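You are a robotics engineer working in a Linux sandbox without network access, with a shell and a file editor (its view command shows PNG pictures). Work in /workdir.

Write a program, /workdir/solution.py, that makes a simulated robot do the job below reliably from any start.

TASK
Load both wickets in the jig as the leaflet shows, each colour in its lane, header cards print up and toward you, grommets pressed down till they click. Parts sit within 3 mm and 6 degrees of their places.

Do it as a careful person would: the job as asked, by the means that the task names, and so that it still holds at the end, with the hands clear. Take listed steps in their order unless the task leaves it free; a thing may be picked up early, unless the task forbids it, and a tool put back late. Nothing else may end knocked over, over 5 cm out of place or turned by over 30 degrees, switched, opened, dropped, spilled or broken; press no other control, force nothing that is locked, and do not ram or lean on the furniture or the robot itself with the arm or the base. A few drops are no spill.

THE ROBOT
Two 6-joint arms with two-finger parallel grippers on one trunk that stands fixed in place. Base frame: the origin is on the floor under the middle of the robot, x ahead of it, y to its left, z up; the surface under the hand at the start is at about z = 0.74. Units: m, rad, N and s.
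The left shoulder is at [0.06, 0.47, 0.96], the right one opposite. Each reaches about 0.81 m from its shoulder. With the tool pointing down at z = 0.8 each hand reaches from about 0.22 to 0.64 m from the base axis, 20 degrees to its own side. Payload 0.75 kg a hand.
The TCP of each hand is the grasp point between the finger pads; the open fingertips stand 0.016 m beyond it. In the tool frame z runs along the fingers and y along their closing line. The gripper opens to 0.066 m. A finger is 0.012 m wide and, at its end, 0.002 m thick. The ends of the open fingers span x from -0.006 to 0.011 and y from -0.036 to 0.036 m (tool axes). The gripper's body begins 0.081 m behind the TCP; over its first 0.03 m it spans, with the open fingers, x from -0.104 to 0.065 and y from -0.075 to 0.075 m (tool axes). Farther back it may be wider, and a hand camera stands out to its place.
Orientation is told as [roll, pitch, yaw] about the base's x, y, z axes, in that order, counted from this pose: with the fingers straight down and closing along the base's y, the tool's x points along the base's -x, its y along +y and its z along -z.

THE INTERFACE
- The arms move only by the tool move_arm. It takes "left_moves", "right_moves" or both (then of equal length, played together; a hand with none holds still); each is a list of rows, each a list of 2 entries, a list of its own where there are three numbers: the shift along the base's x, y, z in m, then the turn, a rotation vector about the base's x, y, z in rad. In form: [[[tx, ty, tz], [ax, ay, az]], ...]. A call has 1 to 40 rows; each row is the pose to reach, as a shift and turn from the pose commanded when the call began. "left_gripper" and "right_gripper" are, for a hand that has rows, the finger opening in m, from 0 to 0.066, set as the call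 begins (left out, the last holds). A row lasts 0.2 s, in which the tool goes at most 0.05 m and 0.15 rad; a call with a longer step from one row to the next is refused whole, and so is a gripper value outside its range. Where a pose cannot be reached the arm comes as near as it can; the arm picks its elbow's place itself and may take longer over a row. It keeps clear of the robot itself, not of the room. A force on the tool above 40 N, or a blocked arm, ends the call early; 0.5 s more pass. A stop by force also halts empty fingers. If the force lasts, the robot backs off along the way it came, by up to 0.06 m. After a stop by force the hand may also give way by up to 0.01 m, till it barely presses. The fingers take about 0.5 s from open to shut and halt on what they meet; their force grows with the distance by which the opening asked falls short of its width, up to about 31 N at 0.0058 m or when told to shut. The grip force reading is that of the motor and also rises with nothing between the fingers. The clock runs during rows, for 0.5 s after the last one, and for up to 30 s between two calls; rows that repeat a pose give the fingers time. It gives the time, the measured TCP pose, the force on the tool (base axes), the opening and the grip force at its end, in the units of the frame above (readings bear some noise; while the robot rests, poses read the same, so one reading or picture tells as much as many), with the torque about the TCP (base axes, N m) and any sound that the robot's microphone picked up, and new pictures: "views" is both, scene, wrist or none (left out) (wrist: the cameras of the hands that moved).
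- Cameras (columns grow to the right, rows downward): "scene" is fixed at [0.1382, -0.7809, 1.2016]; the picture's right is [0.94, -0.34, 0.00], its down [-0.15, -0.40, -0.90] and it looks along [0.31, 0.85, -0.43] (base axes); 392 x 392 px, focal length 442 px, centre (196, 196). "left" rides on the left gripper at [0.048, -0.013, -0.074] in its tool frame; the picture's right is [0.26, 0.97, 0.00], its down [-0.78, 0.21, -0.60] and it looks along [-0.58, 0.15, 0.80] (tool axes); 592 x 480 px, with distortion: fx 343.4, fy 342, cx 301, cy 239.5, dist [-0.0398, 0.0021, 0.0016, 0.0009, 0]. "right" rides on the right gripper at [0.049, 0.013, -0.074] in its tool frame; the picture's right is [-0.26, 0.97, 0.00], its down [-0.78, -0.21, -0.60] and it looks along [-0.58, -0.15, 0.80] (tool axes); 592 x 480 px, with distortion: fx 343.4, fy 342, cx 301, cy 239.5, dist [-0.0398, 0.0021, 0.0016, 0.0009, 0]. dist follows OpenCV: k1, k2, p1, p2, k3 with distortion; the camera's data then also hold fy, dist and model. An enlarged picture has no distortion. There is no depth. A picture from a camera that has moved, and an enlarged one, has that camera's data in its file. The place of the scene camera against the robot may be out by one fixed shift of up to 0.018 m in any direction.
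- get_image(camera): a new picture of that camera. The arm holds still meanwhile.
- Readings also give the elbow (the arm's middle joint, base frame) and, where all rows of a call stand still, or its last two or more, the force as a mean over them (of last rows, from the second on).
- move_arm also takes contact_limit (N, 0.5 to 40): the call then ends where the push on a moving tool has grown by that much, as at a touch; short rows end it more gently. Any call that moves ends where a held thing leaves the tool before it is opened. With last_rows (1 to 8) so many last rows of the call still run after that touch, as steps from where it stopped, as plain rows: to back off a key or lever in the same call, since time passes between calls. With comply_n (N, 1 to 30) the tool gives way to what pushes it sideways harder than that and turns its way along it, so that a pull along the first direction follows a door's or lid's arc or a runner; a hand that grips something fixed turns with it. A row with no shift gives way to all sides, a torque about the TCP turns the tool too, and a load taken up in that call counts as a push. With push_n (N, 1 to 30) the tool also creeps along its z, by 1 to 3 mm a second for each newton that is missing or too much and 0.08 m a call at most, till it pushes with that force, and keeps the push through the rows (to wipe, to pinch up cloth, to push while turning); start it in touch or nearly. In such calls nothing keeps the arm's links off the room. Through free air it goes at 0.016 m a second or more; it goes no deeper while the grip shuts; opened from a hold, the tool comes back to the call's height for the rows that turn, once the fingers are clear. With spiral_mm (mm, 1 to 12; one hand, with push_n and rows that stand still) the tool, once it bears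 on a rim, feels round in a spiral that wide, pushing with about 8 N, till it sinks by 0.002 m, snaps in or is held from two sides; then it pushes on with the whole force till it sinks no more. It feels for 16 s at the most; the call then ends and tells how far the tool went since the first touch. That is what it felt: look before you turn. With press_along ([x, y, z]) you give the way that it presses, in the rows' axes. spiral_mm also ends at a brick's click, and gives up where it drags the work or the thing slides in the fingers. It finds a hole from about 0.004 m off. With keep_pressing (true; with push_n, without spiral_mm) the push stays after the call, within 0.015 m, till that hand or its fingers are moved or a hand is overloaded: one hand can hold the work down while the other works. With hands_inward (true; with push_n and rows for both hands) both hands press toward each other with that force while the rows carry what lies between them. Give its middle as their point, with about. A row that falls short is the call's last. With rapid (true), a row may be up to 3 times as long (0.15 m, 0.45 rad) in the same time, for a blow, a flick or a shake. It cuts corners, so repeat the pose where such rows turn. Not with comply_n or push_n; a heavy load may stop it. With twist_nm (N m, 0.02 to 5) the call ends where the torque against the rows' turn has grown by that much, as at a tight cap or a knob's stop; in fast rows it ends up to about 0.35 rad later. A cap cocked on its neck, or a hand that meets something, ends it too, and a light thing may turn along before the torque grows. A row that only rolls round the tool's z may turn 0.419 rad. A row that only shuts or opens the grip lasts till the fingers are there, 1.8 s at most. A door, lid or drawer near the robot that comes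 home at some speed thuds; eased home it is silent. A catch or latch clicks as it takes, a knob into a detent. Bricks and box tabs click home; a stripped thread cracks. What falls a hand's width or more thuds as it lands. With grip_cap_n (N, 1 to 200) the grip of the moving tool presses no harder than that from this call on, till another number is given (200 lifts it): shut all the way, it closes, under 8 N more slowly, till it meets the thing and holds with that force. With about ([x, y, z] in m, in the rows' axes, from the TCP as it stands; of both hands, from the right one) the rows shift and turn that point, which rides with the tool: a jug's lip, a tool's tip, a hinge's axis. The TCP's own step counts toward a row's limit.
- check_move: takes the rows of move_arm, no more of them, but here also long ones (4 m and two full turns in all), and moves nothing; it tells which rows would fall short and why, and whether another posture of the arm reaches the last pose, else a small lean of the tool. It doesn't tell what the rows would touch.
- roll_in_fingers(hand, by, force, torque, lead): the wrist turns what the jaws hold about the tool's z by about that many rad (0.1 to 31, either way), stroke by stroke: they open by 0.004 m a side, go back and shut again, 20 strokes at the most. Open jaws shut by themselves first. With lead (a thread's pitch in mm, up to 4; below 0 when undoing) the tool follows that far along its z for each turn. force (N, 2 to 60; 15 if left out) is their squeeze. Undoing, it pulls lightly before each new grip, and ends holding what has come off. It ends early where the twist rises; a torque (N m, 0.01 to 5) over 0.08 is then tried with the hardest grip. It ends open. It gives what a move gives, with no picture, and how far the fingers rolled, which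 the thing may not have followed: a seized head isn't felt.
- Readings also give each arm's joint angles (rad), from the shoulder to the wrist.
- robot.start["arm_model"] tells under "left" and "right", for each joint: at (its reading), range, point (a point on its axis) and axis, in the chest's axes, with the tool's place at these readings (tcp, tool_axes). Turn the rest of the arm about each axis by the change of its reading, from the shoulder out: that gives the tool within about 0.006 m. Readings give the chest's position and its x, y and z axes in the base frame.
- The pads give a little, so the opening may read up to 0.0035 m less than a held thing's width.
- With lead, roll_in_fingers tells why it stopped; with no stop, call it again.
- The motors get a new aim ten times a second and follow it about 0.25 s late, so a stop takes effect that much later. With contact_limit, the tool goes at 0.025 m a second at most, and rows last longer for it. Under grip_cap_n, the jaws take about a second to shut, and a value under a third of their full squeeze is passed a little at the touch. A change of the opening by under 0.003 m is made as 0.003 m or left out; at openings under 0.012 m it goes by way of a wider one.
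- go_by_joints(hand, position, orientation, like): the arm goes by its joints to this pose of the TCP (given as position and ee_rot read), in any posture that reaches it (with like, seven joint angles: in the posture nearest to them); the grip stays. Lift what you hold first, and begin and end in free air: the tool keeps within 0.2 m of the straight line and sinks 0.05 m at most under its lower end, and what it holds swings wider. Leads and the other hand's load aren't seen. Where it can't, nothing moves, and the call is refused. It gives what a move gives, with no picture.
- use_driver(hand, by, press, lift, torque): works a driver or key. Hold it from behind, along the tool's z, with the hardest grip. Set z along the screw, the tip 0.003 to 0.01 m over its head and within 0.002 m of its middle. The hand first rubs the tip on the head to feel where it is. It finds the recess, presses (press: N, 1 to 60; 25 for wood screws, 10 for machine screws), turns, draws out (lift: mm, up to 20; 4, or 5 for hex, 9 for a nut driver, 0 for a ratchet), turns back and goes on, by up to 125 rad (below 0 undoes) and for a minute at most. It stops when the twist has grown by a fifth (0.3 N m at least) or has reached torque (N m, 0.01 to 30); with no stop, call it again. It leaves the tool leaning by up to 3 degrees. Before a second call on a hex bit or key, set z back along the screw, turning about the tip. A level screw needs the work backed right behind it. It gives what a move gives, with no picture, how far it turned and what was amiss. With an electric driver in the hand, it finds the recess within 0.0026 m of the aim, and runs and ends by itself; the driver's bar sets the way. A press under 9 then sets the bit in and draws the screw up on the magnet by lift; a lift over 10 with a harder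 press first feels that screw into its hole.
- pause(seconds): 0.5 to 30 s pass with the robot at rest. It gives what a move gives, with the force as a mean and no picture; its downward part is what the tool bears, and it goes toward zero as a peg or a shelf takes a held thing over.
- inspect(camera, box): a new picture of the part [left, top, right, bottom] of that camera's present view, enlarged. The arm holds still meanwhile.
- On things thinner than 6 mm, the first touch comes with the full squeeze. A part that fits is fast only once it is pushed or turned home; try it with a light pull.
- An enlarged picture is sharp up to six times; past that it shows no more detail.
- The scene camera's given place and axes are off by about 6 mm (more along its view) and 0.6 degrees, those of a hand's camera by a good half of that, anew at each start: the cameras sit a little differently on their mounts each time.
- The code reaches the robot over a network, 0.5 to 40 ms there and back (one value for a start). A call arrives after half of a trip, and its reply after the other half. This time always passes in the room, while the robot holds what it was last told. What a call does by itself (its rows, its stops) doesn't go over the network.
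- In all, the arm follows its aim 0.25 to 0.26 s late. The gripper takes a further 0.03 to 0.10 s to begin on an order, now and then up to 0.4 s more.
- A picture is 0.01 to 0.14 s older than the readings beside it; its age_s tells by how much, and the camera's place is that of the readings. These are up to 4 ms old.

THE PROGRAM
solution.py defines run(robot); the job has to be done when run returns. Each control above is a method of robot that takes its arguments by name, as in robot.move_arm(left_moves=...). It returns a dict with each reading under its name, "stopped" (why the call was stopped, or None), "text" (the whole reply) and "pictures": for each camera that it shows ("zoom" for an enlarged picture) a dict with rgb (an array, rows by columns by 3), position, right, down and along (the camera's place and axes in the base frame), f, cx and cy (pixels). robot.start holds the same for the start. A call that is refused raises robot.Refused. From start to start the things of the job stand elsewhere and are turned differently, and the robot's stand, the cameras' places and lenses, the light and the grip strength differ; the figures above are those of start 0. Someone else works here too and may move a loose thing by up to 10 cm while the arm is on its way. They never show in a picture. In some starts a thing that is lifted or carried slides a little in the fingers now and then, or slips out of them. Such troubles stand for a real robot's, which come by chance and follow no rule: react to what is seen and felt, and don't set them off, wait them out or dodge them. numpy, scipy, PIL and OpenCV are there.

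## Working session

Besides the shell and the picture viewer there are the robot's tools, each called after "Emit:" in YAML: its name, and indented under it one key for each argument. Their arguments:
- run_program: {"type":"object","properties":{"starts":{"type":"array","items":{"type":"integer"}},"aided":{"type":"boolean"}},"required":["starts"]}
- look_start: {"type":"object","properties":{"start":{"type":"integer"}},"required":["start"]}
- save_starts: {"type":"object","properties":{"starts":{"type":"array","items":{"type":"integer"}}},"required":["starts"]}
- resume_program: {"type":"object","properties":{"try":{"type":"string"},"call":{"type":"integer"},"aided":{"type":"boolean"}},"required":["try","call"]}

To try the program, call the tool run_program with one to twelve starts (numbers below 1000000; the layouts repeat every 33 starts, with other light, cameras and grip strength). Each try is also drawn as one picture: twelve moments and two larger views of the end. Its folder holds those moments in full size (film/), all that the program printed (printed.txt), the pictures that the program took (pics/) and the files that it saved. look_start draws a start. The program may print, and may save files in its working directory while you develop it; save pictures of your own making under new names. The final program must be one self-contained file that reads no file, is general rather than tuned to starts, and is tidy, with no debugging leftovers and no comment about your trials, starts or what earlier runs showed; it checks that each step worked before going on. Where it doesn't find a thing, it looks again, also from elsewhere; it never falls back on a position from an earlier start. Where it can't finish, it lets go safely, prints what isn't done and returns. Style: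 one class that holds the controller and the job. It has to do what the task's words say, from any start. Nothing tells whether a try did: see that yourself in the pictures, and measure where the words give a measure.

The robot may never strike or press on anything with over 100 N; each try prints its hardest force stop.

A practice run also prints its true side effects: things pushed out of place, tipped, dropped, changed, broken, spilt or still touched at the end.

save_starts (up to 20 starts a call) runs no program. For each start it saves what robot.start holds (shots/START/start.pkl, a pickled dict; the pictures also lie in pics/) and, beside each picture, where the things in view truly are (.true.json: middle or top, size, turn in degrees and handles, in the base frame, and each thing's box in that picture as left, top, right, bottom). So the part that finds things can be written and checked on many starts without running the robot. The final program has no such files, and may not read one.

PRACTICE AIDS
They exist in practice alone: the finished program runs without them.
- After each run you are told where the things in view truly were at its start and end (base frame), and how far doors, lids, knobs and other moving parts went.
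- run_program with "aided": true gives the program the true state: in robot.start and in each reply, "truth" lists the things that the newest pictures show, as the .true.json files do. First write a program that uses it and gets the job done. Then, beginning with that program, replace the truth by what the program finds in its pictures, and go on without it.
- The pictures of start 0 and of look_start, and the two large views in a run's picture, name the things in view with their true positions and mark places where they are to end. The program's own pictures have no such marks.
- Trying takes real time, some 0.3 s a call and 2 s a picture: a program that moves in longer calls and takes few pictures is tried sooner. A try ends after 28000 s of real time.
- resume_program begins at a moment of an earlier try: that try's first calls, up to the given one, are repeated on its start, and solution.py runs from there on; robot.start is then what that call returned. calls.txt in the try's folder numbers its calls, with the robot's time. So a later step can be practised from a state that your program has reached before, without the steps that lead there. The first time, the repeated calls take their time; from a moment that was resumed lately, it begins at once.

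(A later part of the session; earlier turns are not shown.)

```bash
cd /workdir; sed -n 800,1190p dev/core.py
```

```text
            score += 0.4 * len(clue.points) * colour.mean(1)
        return score

    def refine(self, kind, clues, pivot, seat, shift, spread, solids):
        """Draws a pose onto the nearest edges by robust least squares."""
        pose = pivot @ frame(shift[:3], shift[3:]) @ seat
        edges = [self.visible_edges(clue.view, kind, pose, solids, 5) for clue in clues]
        for reach in (5, 3, 2, 2):
            moved = pivot @ frame(shift[:3], shift[3:])
            found = [self.edge_offsets(clue, moved @ seat, *edge, moved[:3, 3], reach)
                     for clue, edge in zip(clues, edges)]
            slopes, offsets, weights = (np.concatenate(column) for column in zip(*found))
            slopes = (slopes.reshape(-1, 2, 3) @ pivot[:3, :3]).reshape(-1, 6)
            step = np.zeros(6)
            for _ in range(5):
                weighted = slopes.T * weights / (1 + ((slopes @ step - offsets) / (0.25 * reach)) ** 2)
                information = weighted @ slopes
                step = np.linalg.solve(information + np.diag(spread ** -2), weighted @ offsets - shift / spread ** 2)
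            shift = shift + step
        pose = pivot @ frame(shift[:3], shift[3:]) @ seat
        colours = [values_at(clue.view, clue.colour, apply(pose, clue.face))
                   for clue in clues if clue.colour is not None]
        colours = np.concatenate(colours + [[]])
        met = (weights > 0) & (abs(slopes @ step - offsets) < 1)
        support = met.sum() / max(len(met), 1)
        colour = np.mean(colours[colours != 0] > 0) if colours.any() else 1.0
        if kind == "wicket" and colours.any():  # its edges are faint, so its thinness counts as much
            support = (support + colour ** 2) / 2
        return Record(pose=pose, support=support, count=len(met), merit=(2 * support - 1) * len(met), pivot=moved,
                      colour=colour, shown=np.sum(colours > 0) / max(len(colours), 1), information=information)

    @staticmethod
    def edge_offsets(clue, pose, points, directions, centre, reach):
        """For edge points in view: how their pixels move with the pose, and the way to the picture's edge."""
        view = clue.view
        local = apply(inverse(view.camera) @ pose, points)
        pixels = project(view, local)
        along = project(view, apply(inverse(view.camera) @ pose, points + 1e-4 * directions)) - pixels
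        normals = along[:, ::-1] * (1, -1) / (length(along)[:, None] + 1e-12)
        steps = np.arange(-reach - 1, reach + 1.1, 0.5)
        lines = pixels[:, None] + normals[:, None] * steps[:, None]
        seen = (local[:, 2] > 0.02) & (sample(clue.free, lines).min(1) > 0.5) if len(points) else []
        if not np.any(seen):
            return np.zeros((0, 6)), np.zeros(0), np.zeros(0)
        profile = sample(view.image, lines[seen])
        strength = length(profile[:, 2:] - profile[:, :-2])
        before, at, after = strength[:, :-2], strength[:, 1:-1], strength[:, 2:]
        peaks = at * (at >= before) * (at > after) * np.exp(-0.5 * (steps[2:-2] / reach) ** 2)
        best = np.arange(len(peaks)), peaks.argmax(1)
        bend = np.minimum(before[best] - 2 * at[best] + after[best], -1e-6)
        offsets = steps[2:-2][best[1]] + np.clip(0.25 * (before[best] - after[best]) / bend, -0.5, 0.5)
        weights = np.clip((at[best] - 4) / 12, 0, 1) * (peaks[best] > 0)
        local, normals = local[seen], normals[seen]
        slope = np.column_stack([normals, -(normals * local[:, :2]).sum(1) / local[:, 2]]) * view.focal / local[:, 2:]
        slope = slope @ view.camera[:3, :3].T
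        return np.hstack([slope, np.cross(apply(pose, points[seen]) - centre, slope)]), offsets, weights

    def candidates(self, kind, views, area, height, most, without=()):
        """Level poses, best first, at which a thing's colour and size show in the area (low and high x, y)."""
        box = BOXES[kind] * ((0.06, 1, 0) if kind == "leaflet" else 1)  # the leaflet is known by its foot
        cell = 0.002 if kind == "grommet" else 0.003
        xs, ys = (np.arange(low, high, cell) for low, high in np.transpose(area))
        spots = grid(xs, ys, [height + box[1, 2]])
        solids = self.solids(without)
        total, seen = np.zeros((2, len(xs), len(ys)), np.float32)
        coarse = grid(xs[::3], ys[::3], [height + box[1, 2]])
        for view in views:
            local = apply(inverse(view.camera), spots)
            pixels = project(view, local).reshape(len(xs), len(ys), 2)
            clear = np.float32(~hidden(view.camera[:3, 3], coarse, solids)).reshape(len(xs[::3]), -1)
            weight = cv2.resize(clear, (len(ys), len(xs))) * ((0.35 / length(local)) ** 3).reshape(total.shape)
            total += weight * sample(self.likeness(view, kind), pixels)
            seen += weight * sample(view.free, pixels)
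        evidence = total / (seen + 0.05)
        half, rim = (box[1, :2] - box[0, :2]) / 2, 0.007
        size = int(np.ceil((length(half) + rim) / cell))
        offsets = grid(np.arange(-size, size + 1) * cell, np.arange(-size, size + 1) * cell, [0])
        best, turn = np.full((2,) + total.shape, -9.0)
        for angle in [0] if kind == "grommet" else np.radians(np.arange(-90, 90, 4)):
            outside = (abs(apply(spin(2, -angle), offsets)[:, :2]) - half).max(1).reshape(2 * size + 1, -1)
            inner, outer = outside < 0, (outside > 0.001) & (outside < rim)
            kernel = np.float32(0.6 * inner / inner.sum() - 0.4 * outer / outer.sum())
            score = cv2.filter2D(evidence, -1, kernel, borderType=cv2.BORDER_CONSTANT)
            turn[score > best], best = angle, np.maximum(best, score)
        poses, spots = [], spots.reshape(total.shape + (3,))
        while len(poses) < most and best.max() > 0.2:
            peak = np.unravel_index(best.argmax(), best.shape)
            pose = frame(spots[peak], (0, 0, turn[peak]))
            poses.append(pose @ frame(-np.append(box[:, :2].mean(0), box[1, 2])))
            best[(abs((spots - spots[peak]) @ pose[:3, :2]) < 1.5 * half).all(-1)] = -9
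        return poses

    # ---------------------------------------------------------------- calibration

    def viewpoint(self, arm, target, distance, yaw, lean):
        """Joint readings that aim the camera at a point, with the hand as near to this yaw and lean as can be."""
        yaws, leans = grid(np.radians(np.arange(-180, 180, 10)), np.radians(np.arange(-50, 51, 5))).T
        aimed = frame(-apply(arm.mount, (0, -0.05 * distance, distance)))
        poses = frame(target) @ spin(2, yaws) @ spin(1, -leans) @ DOWN @ aimed
        q, room = self.joints_for(arm, poses)
        usable = np.flatnonzero((room > 0.02) & (poses[:, 2, 3] > 0.11))
        if len(usable):
            usable = usable[self.clearance(poses[usable], self.hand_spheres(OPEN), self.solids()) > 0.025]
        if not len(usable):
            return None
        return q[usable[np.argmin((wrap(yaws - yaw) ** 2 + (3 * (leans - lean)) ** 2)[usable])]]

    def look_at(self, arm, target, distance, yaw, lean):
        """A view of a point, or None where the arm can't get one."""
        for farther in (0, 0.05, 0.1, 0.2):
            q = self.viewpoint(arm, target, distance + farther, yaw, lean)
            if q is not None:
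                self.take_turn(arm)
                self.travel(arm, q, None if arm.held else OPEN)
                return self.look(arm)
        return None

    def note_sighting(self, view, kind, fit):
        """Keeps the camera pose that a fit to the jig or the fingers implies, and calibrates anew."""
        seen = inverse(view.camera) @ fit.pivot
        lever = np.eye(6)
        lever[:3, 3:] = np.cross(np.eye(3), -inverse(seen)[:3, 3])
        floor = lever @ np.diag(np.repeat([0.0002, 0.0005], 3) ** 2) @ lever.T
        doubt = np.linalg.inv(fit.information + np.eye(6)) + floor
        view.arm.sightings.append(Record(q=view.q, of_jig=kind == "jig", seen=seen, seat=inverse(fit.pose) @ fit.pivot,
                                         weight=np.linalg.cholesky(np.linalg.inv(doubt)).T))
        self.calibrate(view.arm)
        view.camera = self.tool(view.arm, view.q) @ view.arm.mount
        self.mask_fingers(view)

    def calibrate(self, arm):
        """Fits the arm's place, its joint offsets and its camera's mount to all its sightings."""
        q, of_jig, seen, seat, weight = (np.array([getattr(sighting, key) for sighting in arm.sightings])
                                         for key in ("q", "of_jig", "seen", "seat", "weight"))
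        doubts = np.array([1, 1, 0.005, 0.002, 0.002, 1] + [0.025] * 6 + [0.004] * 3 + [0.01] * 3)
        expected = np.append(twist(arm.base) * (1, 1, 0, 0, 0, 1) - (0, 0, TABLE_Z, 0, 0, 0), np.zeros(12))

        def adopt(values):
            arm.base, arm.offsets = frame(values[:3], values[3:6]), values[6:12]
            arm.mount = arm.given_mount @ frame(values[12:15], values[15:])

        def residuals(values):
            adopt(values)
            cameras = np.where(of_jig[:, None, None], self.tool(arm, q), np.eye(4)) @ arm.mount
            errors = np.einsum("nij,nj->ni", weight, twist(inverse(cameras @ seen) @ seat))
            errors /= (1 + (errors ** 2).sum(1, keepdims=True) / 36) ** 0.25
            return np.append(errors, (values - expected) / doubts)

        start = np.concatenate([twist(arm.base), arm.offsets, twist(inverse(arm.given_mount) @ arm.mount)])
        adopt(least_squares(residuals, start, x_scale=1e-3, max_nfev=30).x)

    def find_jig(self, arm):
        """Looks for the jig with an arm that isn't calibrated yet, and ties the arm to the jig's frame."""
        known = self.of_kind("jig")
        middle = np.array((-0.07, 0, 0) if known else (0.44, 0.04, 0))
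        for x, y, yaw in ((0, 0, 0), (0, 0.1, 0.3), (0, -0.12, -0.3), (0.06, 0, -0.6 * arm.outward)):
            view = self.look_at(arm, middle + (x, y, 0), 0.40, yaw, -0.3)
            if view is None:
                continue
            self.learn_table_colour(view)
            if not arm.sightings:
                tool = self.tool(arm, view.q)
                fit = self.locate("fingers", tool, [view], [0.003] * 3 + [0.008] * 3, tool @ frame(TIP))
                if fit.support < 0.6:
                    continue
                self.note_sighting(view, "fingers", fit)
            area = [middle[:2] - 0.35, middle[:2] + 0.35]
            for guess in [np.eye(4)] if known else self.candidates("jig", [view], area, 0, 1):
                fit = self.locate("jig", guess, [view], (0.012, 0.012, 0.012, 0.03, 0.03, 0.05), without=known)
                if fit.support > 0.7 and fit.count > 80 and abs(heading(fit.pose)) < 0.6:
                    change = inverse(fit.pose)
                    arm.base, view.camera = change @ arm.base, change @ view.camera
                    fit.pivot, fit.pose = change @ fit.pivot, np.eye(4)
                    self.note_sighting(view, "jig", fit)
                    if not known:
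                        self.add("jig", np.eye(4))
                        for other in self.arms:
                            other.base = arm.base
                    return view
        raise Trouble("the jig wasn't found")

    def sight_jig(self, view, doubt):
        """Adds a view's sight of the jig to the calibration; doubt is how far (m) it may be from its place."""
        spread = np.array([1, 1, 0.7, 2, 2, 3]) * doubt
        fit = self.locate("jig", np.eye(4), [view], spread, without=self.of_kind("jig"))
        if fit.support > 0.6 and fit.count > 60:
            self.note_sighting(view, "jig", fit)
            return True
        return False

    def prepare_arm(self, arm):
        """Calibrates an arm on views of the jig from many sides. Returns the views."""
        views, sighted = [self.find_jig(arm)], 1
        for x, y, distance, yaw, lean in JIG_VIEWS:
            target = (x, y * arm.outward, JIG_TOP)
            view = self.look_at(arm, target, distance, np.radians(yaw) * arm.outward, np.radians(lean))
            if view and self.sight_jig(view, 0.008 if sighted < 4 else 0.003):
                views.append(view)
                sighted += 1
            if sighted == 9:
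                break
        if sighted < 6:
            raise Trouble(f"the {arm.side} arm couldn't be calibrated")
        for view in views:
            view.camera = self.tool(arm, view.q) @ arm.mount
        return views

    def overview(self, arm):
        """Views of this arm's half of the table."""
        spots = apply(arm.base, [(x, y * arm.outward + 0.03, TABLE_Z) for x, y in TABLE_VIEWS])
        views = [self.look_at(arm, spot, 0.38, 0, -0.35) for spot in spots]
        return [view for view in views if view]

    # ---------------------------------------------------------------- survey

    def best_views(self, kind, pose, views):
        """The three views that show a thing best: the nearer and the more complete, the better."""
        def exposure(view):
            points = self.visible_edges(view, kind, pose, solids[:0], 12)[0]
            local = apply(inverse(view.camera) @ pose, points)
            shown = sample(view.free, project(view, local)[None])[0] * (local[:, 2] > 0.02)
            return np.mean(shown * ~hidden(view.camera[:3, 3], apply(pose, points), solids)) ** 3 / length(local).mean()

        solids = self.solids()
        return sorted(views, key=exposure, reverse=True)[:3]

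    def fit_resting(self, kind, guess, views, doubt, without=()):
        """Fits a thing that may be off its guess by doubt (m) along the table, but hardly in height or tilt."""
        points = apply(guess, corners(BOXES[kind]))
        reach = min(length((points - points.mean(0))[:, :2]).max(), 0.12)
        turn = {"grommet": 1e-4, "wicket": 0.03}.get(kind, doubt / reach) if guess[2, 2] > 0.7 else doubt / reach
        tilt = 0.02 if kind == "wicket" else 0.005
        rise = 0.0005 if kind in CARDS and guess[2, 3] > JIG_TOP - 0.004 else 0.0015  # heights are surest on the jig
        return self.locate(kind, guess, views, (doubt, doubt, rise, tilt, tilt, turn), frame(points.mean(0)), without)

    def fit_anyhow(self, kind, guess, views, doubt, without=()):
        """Fits a thing whose ends may be off its guess by doubt (m) in any direction."""
        half = np.ptp(BOXES[kind], axis=0) / 2
        turns = (0.1, 0.1, 1e-4) if kind == "grommet" else doubt / np.sqrt(half @ half - half ** 2)
        return self.locate(kind, guess, views, (doubt, doubt, doubt, *turns), without=without)

    def recognise(self, kind, guess, views, fitter, doubt):
        """Fits a thing, either way round, to the views that show it best. None unless it fits well."""
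        views, middle = self.best_views(kind, guess, views), frame(BOXES[kind].mean(0))
        ways = [guess, guess @ middle @ spin(2, np.pi) @ inverse(middle)][:1 + (kind in FLAT)]
        fit = max((fitter(kind, way, views, doubt) for way in ways), key=lambda fit: fit.merit)
        shown = fit.colour > 0.4 and fit.shown >= {"wicket": 0.45, "grommet": 0.15}.get(kind, 0)
        return fit if fit.support > 0.5 and fit.count > 20 and shown and not self.taken(kind, fit.pose) else None

    @staticmethod
    def is_plainly_grommet(kind, fit):
        """Whether its colour vouches for a grommet, whose edges are faint when it lies on its side."""
        return kind == "grommet" and fit.shown > 0.6

    def taken(self, kind, pose):
        """Whether a thing at this pose would have its middle in a known thing. A wicket has room for other things."""
        spots = [(apply(inverse(thing.pose), middle_of(kind, pose)), BOXES[thing.kind]) for thing in self.things
                 if (thing.kind == "wicket") == (kind == "wicket")]
        return any((spot > low).all() and (spot < high).all() for spot, (low, high) in spots)

    def covers(self, kind, pose):
        """Whether a thing at this pose would lie over or under a known one of its kind."""
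        spots = [apply(inverse(thing.pose), middle_of(kind, pose)) for thing in self.of_kind(kind)]
        return any(((spot > BOXES[kind][0]) & (spot < BOXES[kind][1]))[:2].all() for spot in spots)

    def add(self, kind, pose, astray=False):
        """Notes a thing; astray tells that it no longer lies where it did at the start."""
        self.things.append(Record(kind=kind, pose=pose, astray=astray, blank=False, placed=False, snapped=False))
        return self.things[-1]

    def forget(self, thing):
        """Strikes a thing that isn't where it was; a wicket may have gone together with its holder."""
        self.last_seen = middle_of(thing.kind, thing.pose) * (1, 1, 0)
        gone = [thing] + [holder for holder in self.of_kind("holder")
                          if thing.kind == "wicket" and length(holder.pose[:3, 3] - thing.pose[:3, 3]) < 0.01]
        self.things = [other for other in self.things if not any(other is item for item in gone)]

    def lose(self, arm):
        """Notes that the held part has slipped out, and may have knocked a wicket."""
        self.forget(arm.held)
        arm.held = None
        for lane in self.lanes:
            lane.views = []

    def missing(self):
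        """The kinds of which too few things are known."""
        return [kind for kind, count in COUNTS.items() if len(self.of_kind(kind)) < count]

    def find_leaflet(self, views):
        """Adds the leaflet if it shows: its foot gives its line, and its sides its place on that line."""
        kind, solids, fits = "leaflet", self.solids(), []
        for guess in self.candidates(kind, views, BEHIND_JIG, 0, 3):
            if abs(heading(guess)) < 0.6:
                pose = self.fit_resting(kind, guess, self.best_views(kind, guess, views), 0.012).pose
                poses = pose @ frame(grid([0], np.arange(-0.22, 0.22, 0.002), [0]))
                scores = sum(self.agreement(self.clues(view, kind, pose, solids), poses, 2) for view in views)
                fit = self.recognise(kind, poses[scores.argmax()], views, self.fit_resting, 0.004)
                fits += [(scores.max(), fit.pose)] if fit else []
        if fits:
            self.add(kind, max(fits, key=lambda fit: fit[0])[1])

    def survey(self, views, area, kinds):
        """Adds the things of these kinds that lie level in the area, on the table or on a card rest."""
        for kind in filter(COLOURS.get, kinds):
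            guesses = [guess for height in ((REST_TOP, 0) if kind in CARDS else (0,))
                       for guess in self.candidates(kind, views, area, height, COUNTS[kind] + 2)
                       if not self.taken(kind, guess)]
            fits = [self.recognise(kind, guess, views, self.fit_resting, 0.004) for guess in guesses]
            for fit in sorted(filter(None, fits), key=lambda fit: -fit.merit):
                if kind in self.missing() and not self.covers(kind, fit.pose):
                    card = self.add(kind, fit.pose)
                    if kind == "backing" and card.pose[2, 3] > REST_TOP / 2 and len(self.of_kind("rest")) < 2:
                        self.add("rest", card.pose @ frame((-0.03, 0, -REST_TOP)))

    def check_holders(self):
        """Takes a close look for a missing wicket at each holder that isn't known to have one."""
        for holder in self.of_kind("holder"):
            guess = raised(holder.pose, SLOT_FLOOR)
            if "wicket" in self.missing() and not self.taken("wicket", guess):
                wicket = self.add("wicket", guess)
                middle, yaw = middle_of("wicket", guess), wrap(2 * heading(guess)) / 2
                view = self.look_at(self.nearest_arm(middle), middle, 0.22, yaw, -0.2)
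                if not (view and self.measure(wicket, view, 0.002)):
                    self.things.pop()

    def dropped(self, kind, seat, spots, relief):
        """The poses in which a part comes to rest on a relief when it is let down at each x, y and yaw."""
        seat = frame(-middle_of(kind, seat)) @ seat
        spheres = np.float32(self.part_spheres(kind, seat))
        tips = np.cross(spheres[:, :3] / np.maximum(abs(spheres[:, :3]).max(0), 0.02) ** 2, (0, 0, 1))
        poses = frame(spots * (1, 1, 0), spots * (0, 0, 1))
        for step in np.geomspace(0.008, 0.0002, 22):  # the side that bears is raised till the middle lies lowest
            centres = apply(np.float32(poses), spheres[:, :3])
            needs = sample(relief.heights, (centres[..., 1::-1] - relief.corner[::-1]) / relief.cell) - centres[..., 2]
            poses = poses @ frame(turn=step * tips)[needs.argmax(1)]
        poses[:, 2, 3] = needs.max(1) + spheres[0, 3]
        return poses @ seat

    def likely_poses(self, kind, seat, views, area, relief):
        """The few distinct poses of a dropped part in the area that agree best with the views."""
        alike = solids_of(thing for thing in self.things if kind in COLOURS and thing.kind in COLOURS
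                          and length(np.subtract(COLOURS[thing.kind], COLOURS[kind])[:2]) < 0.2)
        clues = [self.clues(view, kind, frame(view.camera[:3, 3] * (1, 1, 0) + (0.1, 0, 0)) @ seat, alike[:0])
                 for view in views]
        for clue in clues:
            if kind == "wicket":
                clue.field = self.edge_field(1.5 * clue.thin, clue.free)
            if clue.colour is not None:
                clue.colour[silhouette(clue.view, clue.view.camera, alike) & (clue.colour > 0)] = 0
        size = np.ptp(BOXES[kind], axis=0).max()
        count = 15000 + int(6e5 * np.ptp(area, axis=0).prod())
        spots = self.random.uniform([*area[0], -np.pi], [*area[1], np.pi], (count, 3))
        for blur, keep, scatter in ((6, 1000, 0.004), (4, 400, 0.002), (2.5, 400, 0)):
            poses = [self.dropped(kind, seat, some, relief) for some in np.array_split(spots, 1 + len(spots) // 10000)]
            scores = np.concatenate([sum(self.agreement(clue, some, blur) for clue in clues) for some in poses])
            best = np.argsort(-scores)[:keep]
            poses, spots = np.concatenate(poses)[best], np.repeat(spots[best], 15, 0)
            spots += self.random.normal(size=spots.shape) * scatter * np.array([1, 1, 2 / size])
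        distinct = []
        while len(poses) and len(distinct) < 3:
            distinct.append(poses[0])
            poses = poses[length(middle_of(kind, poses) - middle_of(kind, poses[0])) > 0.012]
        return distinct

    def best_fit(self, kind, views, area):
        """The best fit, or None, of a thing that lies anyhow in the area.

        It may be in its place or stuck on the way there, lie on the table or on others, or be propped on the legs.
        """
        guesses = [place.pose for place in self.places if place.kind == kind and not place.thing][:1]
        if guesses:
            poses = wedged(guesses[0]) if kind == "wicket" else hanging(kind, guesses[0])
            clues = [self.clues(view, kind, guesses[0], solids_of([])) for view in views]
            guesses.append(poses[sum(self.agreement(clue, poses, 3) for clue in clues).argmax()])
        solids = self.solids(without=self.of_kind("wicket", "leaflet"))
        props = [planes(apply(wicket.pose, corners(PROP))) for wicket in self.of_kind("wicket")
                 if kind in FLAT and (abs(wicket.pose[:2, 3] - area.mean(0)) < np.ptp(area, axis=0) / 2 + 0.1).all()]
        for seat, bearers in product(seats(kind), [solids, [*solids, *props]] if props else [solids]):
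            guesses += self.likely_poses(kind, seat, views, area, relief_of(bearers, area))
        fits = filter(None, (self.recognise(kind, guess, views, self.fit_anyhow, 0.003) for guess in guesses))
        return max(fits, key=lambda fit: fit.merit, default=None)

    def look_round(self, point, distance, turn):
        """Views of a point from three sides, with the known things blanked out."""
        arm = self.nearest_arm(point)
        views = [self.look_at(arm, point, distance, yaw + turn, lean)
                 for yaw, lean in ((-0.8, -0.3), (0, -0.55), (0.8, -0.3))]
        views = [view for view in views if view]
        for view in views:
            self.mask_known(view)
        return views
```

```bash
cd /workdir; sed -n 1190,1580p dev/core.py
```

```text
        return views

    def gather(self, kind, views, area):
        """Adds a missing thing that shows in the views, if a closer look bears it out."""
        fit = self.best_fit(kind, views, area)
        if fit:
            middle = middle_of(kind, fit.pose)
            views = self.look_round(middle, 0.16 + 0.5 * np.ptp(BOXES[kind], axis=0).max(), 0.3)
            fit = views and self.best_fit(kind, views, middle[:2] + [[-0.03], [0.03]])
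        if fit and (fit.support > 0.65 or self.is_plainly_grommet(kind, fit)):
            self.add(kind, self.let_down(kind, fit, views) if kind in FLAT else fit.pose, astray=True)

    def let_down(self, kind, fit, views):
        """A flat part's pose at rest on what lies under it, unless the given free fit is far better."""
        middle = middle_of(kind, fit.pose)[:2]
        relief = relief_of(self.solids(without=self.of_kind("wicket", "leaflet")), [middle, middle])
        guess = self.dropped(kind, seats(kind)[0], np.append(middle, heading(fit.pose))[None], relief)[0]
        resting = self.fit_resting(kind, guess, views, 0.002)
        return resting.pose if resting.support > fit.support - 0.2 else fit.pose

    def nearest_arm(self, point):
        return min(self.arms, key=lambda arm: length(apply(arm.base, arm.shoulder) - point))

    def search(self):
        """Looks for the missing things: where one was last seen, also from close by, then over the whole table."""
        patches = apply(self.arms[0].base, grid((0.32, 0.57), np.arange(-0.46, 0.6, 0.21), [TABLE_Z]))
        patches = [(patch, 0.34) for patch in patches[np.argsort(length(patches - self.last_seen))]]
        for turn, (patch, distance) in product((0, 0.6), [(self.last_seen, 0.34), (self.last_seen, 0.18), *patches]):
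            if not self.missing() or not self.patience:
                return
            self.patience -= 1
            views, area = self.look_round(patch, distance, turn), patch[:2] + distance * np.array([[-0.41], [0.41]])
            for kind in self.missing() if views else ():
                if kind == "wicket":
                    self.check_holders()
                if kind in self.missing():
                    self.gather(kind, views, area)
                if kind != "grommet" and kind in self.missing():
                    self.survey(views, area, [kind])

    # ---------------------------------------------------------------- planning

    @staticmethod
    def ways(kind):
        """The turns under which a part stays the same."""
        return spin(2, np.radians(np.arange(0, 360, {"grommet": 15, "wicket": 180}.get(kind, 360))))

    def holds(self, kind):
        """The ways to hold a part: tool poses in its frame, widths, costs and whether the camera faces the holes."""
        leans, around = np.radians(np.arange(-50, 51, 5)), np.radians(np.arange(0, 360, 15))
        if kind == "grommet":
            rows = grid([0], [0], [0.0065], around, leans, [0.014], [0])
        elif kind == "wicket":
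            leans = np.radians(np.r_[-150:-110:10, -110:111:5, 120:151:10])
            rows = np.vstack([grid([0], [0], [0.052, 0.07], [0, np.pi], leans, [0.036], [0]),
                              grid([0], [LEG_Y, -LEG_Y], [0.052, 0.07], around, leans, [0.004], [1.5])])
        else:
            middle = BOXES[kind][:, 0].mean()
            along = [0.004] if kind == "header" else np.arange(-0.06, 0.061, 0.015)
            height = 0.004 if kind in WADS else -0.002
            rows = grid(middle + np.array(along), [0], [height], [0, np.pi], leans, [0.056], [0])
            rows[:, 6] = ((rows[:, 0] - middle) / 0.035) ** 2
            if kind == "header":
                rows = np.vstack([rows, grid([middle], [0], [-0.002], [np.pi / 2, -np.pi / 2], leans, [0.042], [2])])
            rows[:, 2] += 0.005 * abs(np.sin(rows[:, 4]))
        yaws, leans, widths, costs = rows[:, 3:].T
        pinch = TIP - (0, 0, 0.002 * (kind == "wicket"))
        poses = frame(rows[:, :3]) @ spin(2, yaws) @ spin(1, -leans) @ DOWN @ frame(-pinch)
        if kind == "wicket":  # a camera in its plane measures it badly
            costs = costs + 4 * np.exp(-(apply(poses, EYE)[:, 0] / 0.025) ** 2)
        own = np.array([planes(block) for block in blocks(kind)])
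        usable = self.room_for_hand(poses, widths, own, floor=-1) > 0.001
        return Record(poses=poses[usable], widths=widths[usable], costs=costs[usable],
                      facing=((yaws == 0) | (kind not in FLAT))[usable])

    def makeshift_holds(self, thing):
        """More ways to hold a part as it lies, good enough to take it out into the open.

        A flat part on a slant may be taken with upright fingers, too, and a grommet from any side like a ball.
        """
        if thing.kind == "grommet":
            yaws, leans, rolls = np.radians(grid(np.arange(0, 360, 15), np.arange(-45, 46, 15), (-20, 0, 20))).T
            tools = frame(middle_of(thing.kind, thing.pose)) @ spin(2, yaws) @ spin(1, -leans) @ spin(0, rolls)
            poses = inverse(thing.pose) @ tools @ DOWN @ frame((0, 0, 0.002) - TIP)
            widths = np.round(0.012 * abs(poses[:, 2, 1]) + 0.014 * length(poses[:, :2, 1]), 3)
            clear = self.room_for_hand(thing.pose @ poses, widths, self.loaded(), floor=-1) > 0.001
            costs = 500 * abs(widths - 0.014) + 3 * abs(rolls) + LAST_RESORT * ~clear
            return Record(poses=poses, widths=widths, costs=costs)
        holds = self.holds(thing.kind)
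        if thing.kind == "wicket":
            return holds
        roll = np.arctan2(*thing.pose[2, 1:3])
        level = spin(0, -roll) @ frame((0, 0, -BOXES[thing.kind][1, 1] * abs(np.sin(roll))))
        return Record(poses=np.concatenate([holds.poses, level @ holds.poses]), costs=np.tile(holds.costs, 2),
                      widths=np.append(holds.widths, holds.widths * np.cos(roll)))

    @staticmethod
    def gape(width):
        """The opening with which the fingers pass a part of this width."""
        return min(width + 0.012, OPEN) if width else 0.0

    def room_for_hand(self, poses, widths, solids, floor=0.0):
        """The clearance of the hand at each pose, its fingers opened to pass these widths."""
        gaps = np.zeros(len(poses))
        for width in np.unique(widths):
            alike = widths == width
            gaps[alike] = self.clearance(poses[alike], self.hand_spheres(self.gape(width)), solids, floor)
        return gaps

    def strain(self, arm, kind, poses, holds, solids=None, care=0.6, most_lean=MOST_LEAN):
        """The cost of each hold (columns) on a part at each pose (rows); infinite where it can't be had.

        care is the weight of the tool's lean.
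        """
        tools = poses[:, None] @ holds.poses
        q, room = self.joints_for(arm, tools)
        leans = np.arccos(np.clip(-tools[..., 2, 2], -1, 1))
        costs = 0.02 / (abs(room) + 0.02) + 0.05 * q[..., 5] ** 2 + 0.4 / q[..., 2] ** 4
        costs += care * (leans ** 2 + 6 * leans ** 4)
        costs += sum(2 * np.exp(-(length(q - shunned) / 0.25) ** 2) for shunned in arm.shunned)
        costs[(room <= 0) | (leans > most_lean)] = np.inf
        if solids is not None:
            rows, columns = np.nonzero(costs < np.inf)
            tools, widths = tools[rows, columns], holds.widths[columns]
            bottoms = apply(poses, corners(BOXES[kind]))[rows, :, 2].min(-1)
            tips = apply(tools, finger_blocks(0)[0])[..., 2].min(-1)
            tools[:, 2, 3] += np.maximum(bottoms + 0.0015 - tips, 0)
            gaps = np.minimum(*(self.room_for_hand(raised(tools, rise), widths, solids) for rise in (0, 0.02)))
            reachable = self.joints_for(arm, raised(tools, 0.06))[1] > -0.1
            tightness = 0.0005 / (np.maximum(gaps, 0) + 0.0005) - 2000 * np.minimum(gaps, 0)
            costs[rows, columns] += np.where((gaps > -0.003) & reachable, tightness, np.inf)
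        return costs

    @staticmethod
    def standoff(poses, openings, solids):
        """How far the tool must rise from each pose till its fingertips, so far apart, clear what is under them."""
        tips = finger_blocks(0)[:2, ::2] + np.multiply.outer(openings, [[(0, 0.5, 0)], [(0, -0.5, 0)]])
        tips = apply(poses, tips.reshape(-1, 8, 3))
        return (ground(tips, solids) - tips[..., 2]).max(-1)

    def overreach(self, thing, holds, widths):
        """How far each hold must be raised lest the fingers shut on a thing under a card as well; mostly zero."""
        poses, solids = thing.pose @ holds, self.solids(without=[thing])
        wide, narrow = (self.standoff(poses, widths + play, solids) + 0.0015 for play in (0.01, -0.003))
        return np.where((narrow > np.maximum(wide + 0.002, 0)) & (widths > 0) & (thing.kind in CARDS), narrow, 0)

    def pick_costs(self, arm, thing, holds, solids):
        """The cost of each hold on a part where it lies; a stray one may be hidden from the camera or on a stack."""
        costs = holds.costs + self.strain(arm, thing.kind, thing.pose[None], holds, solids)[0]
        if thing.astray:
            eyes = apply(raised(thing.pose @ holds.poses, 0.03), EYE)
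            costs += 3 * hidden(middle_of(thing.kind, thing.pose), eyes, solids)
            costs += 8 * (self.overreach(thing, holds.poses, holds.widths) > 0)
        return costs

    def grasp_for(self, thing, holds, solids):
        """The cheapest of the holds on a part where it lies, with either arm."""
        costs = [self.pick_costs(arm, thing, holds, solids) for arm in self.arms]
        arm, hold = np.unravel_index(np.argmin(costs), np.shape(costs))
        return Record(cost=np.min(costs), arm=self.arms[arm], thing=thing,
                      hold=holds.poses[hold], width=holds.widths[hold])

    def spots(self, kind, seat, solids):
        """Free spots on the table or the jig where a part can be put down so, and costs for the cramped ones."""
        spots = self.random.uniform((0.2, -0.3, -np.pi), (0.55, 0.4, np.pi), (12000, 3))
        poses = frame(apply(self.arms[0].base, spots * (1, 1, 0)) * (1, 1, 0), spots * (0, 0, 1))
        footing = apply(poses, np.clip(apply(seat, corners(BOXES[kind])), -0.04, 0.04))
        on_jig = ((footing > BOXES["jig"][0]) & (footing < BOXES["jig"][1]))[..., :2].all((1, 2))
        poses[on_jig, 2, 3] = JIG_TOP
        spheres = self.part_spheres(kind, seat)
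        gaps = self.clearance(poses, spheres, solids, floor=-1)
        if on_jig.any():
            gaps[on_jig] = self.clearance(poses[on_jig], spheres, solids[1:], floor=-1)
        free = np.flatnonzero(gaps > 0.008)[:1500]
        return poses[free] @ seat, 0.01 / gaps[free]

    def plan(self, thing, place, later=None):
        """The cheapest way to take a part to its place, straight or by a spot where it is put down first.

        With later, the solids that will be there when the part is due, it is only put down for now.
        """
        kind, holds, now = thing.kind, self.holds(thing.kind), self.solids(without=[thing])
        then = now if later is None else np.concatenate([now, later])
        ways, care, routes, picks, sets = self.ways(kind), 3 if kind == "grommet" else 1.4, [], {}, {}
        for arm in self.arms:
            ends = self.strain(arm, kind, place.pose @ ways, holds, then, care) + np.where(holds.facing, 0, np.inf)
            picks[arm.side] = self.pick_costs(arm, thing, holds, now)
            sets[arm.side] = holds.costs + ends.min(0)
            costs = picks[arm.side] + ends + (0 if later is None else np.inf)
            way, hold = np.unravel_index(costs.argmin(), costs.shape)
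            routes.append(Record(cost=costs.min(), arm=arm, hold=hold, way=ways[way], spot=None))
        if min(route.cost for route in routes) > DETOUR + 1:
            spots, cramped = self.spots(kind, seats(kind)[0], then)
            for giver, taker in product(self.arms if len(spots) else [], repeat=2):
                chosen = np.arange(len(spots))
                for obstacles in (None, then):
                    first, second = (self.via(arm, kind, spots[chosen], holds, costs[arm.side], obstacles)
                                     for arm, costs in ((giver, picks), (taker, sets)))
                    costs = first.min(1) + second.min(1) + cramped[chosen]
                    costs += length(spots[chosen, :3, 3] - thing.pose[:3, 3])
                    best = np.argsort(costs)[:80]
                    chosen = chosen[best]
                hold = first[best[0]].argmin()
                routes.append(Record(cost=costs[best[0]] + DETOUR, arm=giver, hold=hold, spot=spots[chosen[0]]))
        route = min(routes, key=lambda route: route.cost)
        route.thing, route.width, route.hold = thing, holds.widths[route.hold], holds.poses[route.hold]
        return route

    def loose(self, kind):
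        """The parts of a kind that aren't placed yet, from right to left."""
        return sorted((thing for thing in self.of_kind(kind) if not thing.placed), key=lambda thing: thing.pose[1, 3])

    def choose(self, place):
        """The route of the loose part that suits a place: one that is astray, else the one on the same side."""
        things = self.loose(place.kind)
        if not things:
            raise Trouble(f"no {place.kind} was found")
        rank = sum(other.kind == place.kind and not other.thing and other.pose[1, 3] < place.pose[1, 3]
                   for other in self.places)
        for thing in things:
            if thing.kind == "grommet" and thing.pose[2, 2] < 0.5:  # it lies on its side, so either end may come up
                cost, pose = self.plan(thing, place).cost, thing.pose
                thing.pose = pose @ frame((0, 0, BOXES["grommet"][1, 2]), (np.pi, 0, 0))
                thing.pose = pose if cost < self.plan(thing, place).cost else thing.pose
        routes = [self.plan(thing, place) for thing in things]
        costs = [length(thing.pose[:3, 3] - place.pose[:3, 3]) if place.kind in WADS else 10 * abs(n - rank)
                 for n, thing in enumerate(things)]
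        costs = [cost + min(route.cost, 30) - 50 * route.thing.astray for route, cost in zip(routes, costs)]
        return routes[np.argmin(costs)]

    def far_grommet(self):
        """A route that brings near a grommet which the loaded jig would put out of easy reach, or None."""
        later, holds = solids_of(self.places[:-4]), self.holds("grommet")
        for thing, place in zip(self.loose("grommet"), sorted(self.places[-4:], key=lambda place: place.pose[1, 3])):
            now = self.solids(without=[thing])
            then = np.concatenate([now, later])
            if self.grasp_for(thing, holds, then).cost > self.grasp_for(thing, holds, now).cost + 0.5:
                route = self.plan(thing, place, later)
                if route.cost < np.inf:
                    return route
        return None

    def via(self, arm, kind, spots, holds, costs, solids):
        """The costs of the holds with the strain at each spot added; only the cheapest holds are tried."""
        upright = -(spots[0] @ holds.poses)[:, 2, 2] > np.cos(MOST_LEAN)
        tried = np.argsort(np.where(upright, costs, np.inf))[:40]
        total = np.full((len(spots), len(costs)), np.inf)
        some = Record(poses=holds.poses[tried], widths=holds.widths[tried])
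        total[:, tried] = costs[tried] + self.strain(arm, kind, spots, some, solids)
        return total

    # ---------------------------------------------------------------- handling

    def go_over(self, arm, pose, opening=None):
        """Travels to a tool pose in free air."""
        self.take_turn(arm)
        self.travel(arm, self.joints_for(arm, pose)[0], opening)

    def widest(self, pose, least):
        """The widest opening, which hides the least from the camera, for which there is room at a tool pose."""
        for opening in (OPEN, 0.045, 0.03):
            if opening > least and self.clearance(pose[None], self.hand_spheres(opening), self.solids())[0] > 0.006:
                return opening
        return least

    def measure(self, thing, view, doubt):
        """Measures a resting thing anew. False if it doesn't show where it was, None if that place is hidden."""
        fit = self.fit_resting(thing.kind, thing.pose, [view], doubt, [thing])
        if fit.count < 15:
            return None
        if fit.support < (0.4 if self.is_plainly_grommet(thing.kind, fit) else 0.6 if fit.colour > 0.4 else 0.75):
            return False
        thing.pose = fit.pose
        return True

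    def confirm(self, arm, thing, doubt):
        """Measures a part with the hand's camera, or strikes it; a stray grommet may be hidden. Returns the view."""
        view = self.look(arm)
        shows = self.measure(thing, view, doubt)
        if not (shows or shows is None and thing.kind == "grommet" and thing.astray):
            self.forget(thing)
            raise Trouble(f"the {thing.kind} isn't where it was")
        return view

    @staticmethod
    def shows_print(view, header):
        """Whether a header's top is more mottled along its line of print than along its bare end."""
        def mottle(x):
            spots = grid(x + np.linspace(-0.002, 0.002, 5), np.linspace(-0.018, 0.018, 73), [BOXES["header"][1, 2]])
            pixels = project(view, apply(inverse(view.camera) @ header.pose, spots)).reshape(5, -1, 2)
            shades = np.log(sample(view.image, pixels)[..., 0] + 4)
            return np.percentile(abs(shades - cv2.blur(shades, (9, 1))), 60)

        return mottle(-0.014) > min(2.2 * mottle(0.009), 0.03)

    def reach(self, route):
        """Measures a part from close by and brings the fingers to its hold, but no deeper than what lies under them."""
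        arm, thing, hold = route.arm, route.thing, route.hold
        if route.cost == np.inf:
            self.forget(thing)
            raise Trouble(f"the {thing.kind} can't be reached")
        clear = apply(thing.pose, corners(BOXES[thing.kind]))[:, 2].max() - apply(thing.pose @ hold, TIP)[2] + 0.02
        opening = self.widest(raised(thing.pose @ hold, clear), self.gape(route.width))
        self.go_over(arm, raised(thing.pose @ hold, clear + 0.01), opening)
        for doubt in (0.003, 0.001):
            self.settle(arm, raised(thing.pose @ hold, clear))
            view = self.confirm(arm, thing, doubt)
        if thing.kind == "header" and not thing.blank and not self.shows_print(view, thing):
            thing.blank = True
            raise Trouble("a header lies print down")
        standoff = self.standoff(thing.pose @ hold, self.gape(route.width), self.solids())[0] - 0.0005
        pose = raised(thing.pose @ hold, max(standoff, self.overreach(thing, hold, route.width)[0]))
        self.set_fingers(arm, self.gape(route.width))
        self.approach(arm, raised(pose, 0.005), TIP, 0.0008)
        self.sink(arm, pose, TIP)

    def grasp(self, route):
        """Shuts the fingers on a part."""
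        arm, thing = route.arm, route.thing
        self.reach(route)
        self.set_fingers(arm, 0, SQUEEZE.get(thing.kind, 12))
        for _ in range(3):
            if arm.opening > route.width + 0.002:  # the fingertips drag on what lies under them
                self.nod(arm, 0.0007)
        if thing.kind not in SQUEEZE:
            self.set_fingers(arm, 0)
        least = 0.012 if thing.kind == "grommet" else route.width  # a grommet may turn between the pads
        if not least - 0.0045 < arm.opening < route.width + 0.002:
            self.forget(thing)
            raise Trouble(f"the fingers missed the {thing.kind}")
        arm.grip = inverse(self.tool(arm)) @ thing.pose
        arm.grip[1, 3] = inverse(route.hold)[1, 3]
        arm.held, arm.width = thing, arm.opening

    def ways_out(self, thing, fixed):
        """Level shifts clear of the fixed solids: first those after which a part is best taken, then into the open."""
        kind, holds = thing.kind, self.holds(thing.kind)
        pose = levelled(kind, thing.pose) if kind in FLAT else thing.pose
        shifts = grid(np.linspace(-0.04, 0.04, 9), np.linspace(-0.04, 0.04, 9), [0])
        spheres = self.part_spheres(kind, pose)
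        stages = [frame(share * shifts + (0, 0, 0.001)) for share in (0, 0.2, 0.5, 0.8, 1.1)]
        gaps, all_gaps = (np.array([self.clearance(stage, spheres, solids, floor=-1) for stage in stages])
                          for solids in (fixed, self.solids(without=[thing])))
        costs = [holds.costs + self.strain(arm, kind, frame(0.7 * shifts) @ pose, holds, fixed) for arm in self.arms]
        costs = np.min(costs, (0, 2)) + 10 * length(shifts) + 2 * (all_gaps.min(0) < gaps.min(0) - 0.001)
        openness = 3 * np.minimum(gaps[-1], 0.03) + length(shifts) + self.random.random(len(shifts)) / 50
        costs = np.minimum(costs, 50 - openness)
        usable = (gaps.min(0) >= np.minimum(gaps[0], 0.0005)) & shifts.any(1)
        return shifts[usable][np.argsort(costs[usable])]

    @staticmethod
    def purchase(thing, way):
        """Where the shut fingertips come down to move a part that way, and how far they go before it follows."""
        if thing.kind in FLAT:
            return apply(thing.pose, BOXES[thing.kind].mean(0) * (1, 1, 2)), 0.0
        if thing.kind == "grommet":
            return middle_of(thing.kind, thing.pose) - 0.016 * way - (0, 0, 0.003), 0.006
        along = way @ thing.pose[:3, 2]  # the wire is pushed by its bar or by the inside of a leg
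        height, slack = (-0.011, 0.007) if along > 0.7 else (0.015, 0.007) if along < -0.7 else (0.035, 0.013)
        return apply(thing.pose, (0, 0, height)), slack

    def stroke(self, thing, shift):
        """The route of the shut fingertips that moves a part by a shift and keeps them off what is loaded."""
        way, solids = shift / length(shift), self.solids(without=[thing])
        spot, slack = self.purchase(thing, way)
        yaws, leans = np.radians(grid(np.arange(0, 360, 15), np.arange(-40, 41, 10))).T
        tools = frame(spot) @ spin(2, yaws) @ spin(1, -leans) @ DOWN @ frame(-TIP)
        stages = np.outer(np.linspace(0, 1, 5), shift + slack * way)
        heights = ground(spot + stages, solids)
        stages[:, 2] = np.minimum(heights - heights[0], 0)
        gaps = self.clearance(frame(stages[:, None]) @ tools, self.hand_spheres(0), self.loaded(), floor=-1).min(0)
        costs = np.where(gaps > 0.002, 0.005 / np.maximum(gaps, 0.002), np.inf)
        pushes = Record(poses=inverse(thing.pose) @ tools, widths=np.zeros(len(tools)), costs=costs)
        return Record(**vars(self.grasp_for(thing, pushes, solids)), shift=shift, run_up=slack * way)

    def shove(self, route, light):
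        """Drags a part that the fingers can't get round into the open, with their shut tips pressed down.

        The light things may be swept along; they are looked for anew.
        """
        arm, thing = route.arm, route.thing
        self.reach(route)
        start = frame(route.run_up) @ self.tool(arm)
        for _ in range(4):
            rest = self.miss(arm, frame(route.shift) @ start, TIP)[:3] * (1, 1, 0) @ arm.base[:3, :3]
            if length(rest) > 0.005 and np.hypot(*self.reply[arm.side + "_wrist_force"][:2]) < 16:
                rows = [[(share * rest).tolist(), [0, 0, 0]] for share in np.clip(np.linspace(-0.3, 1, 20), 0, 1)]
                self.read(self.robot.move_arm(**{arm.side + "_moves": rows}, push_n=4))
        self.anchor(arm)
        thing.pose = frame(self.miss(arm, start, TIP)[:3] * (-1, -1, 0)) @ thing.pose
        self.let_go(arm)
```

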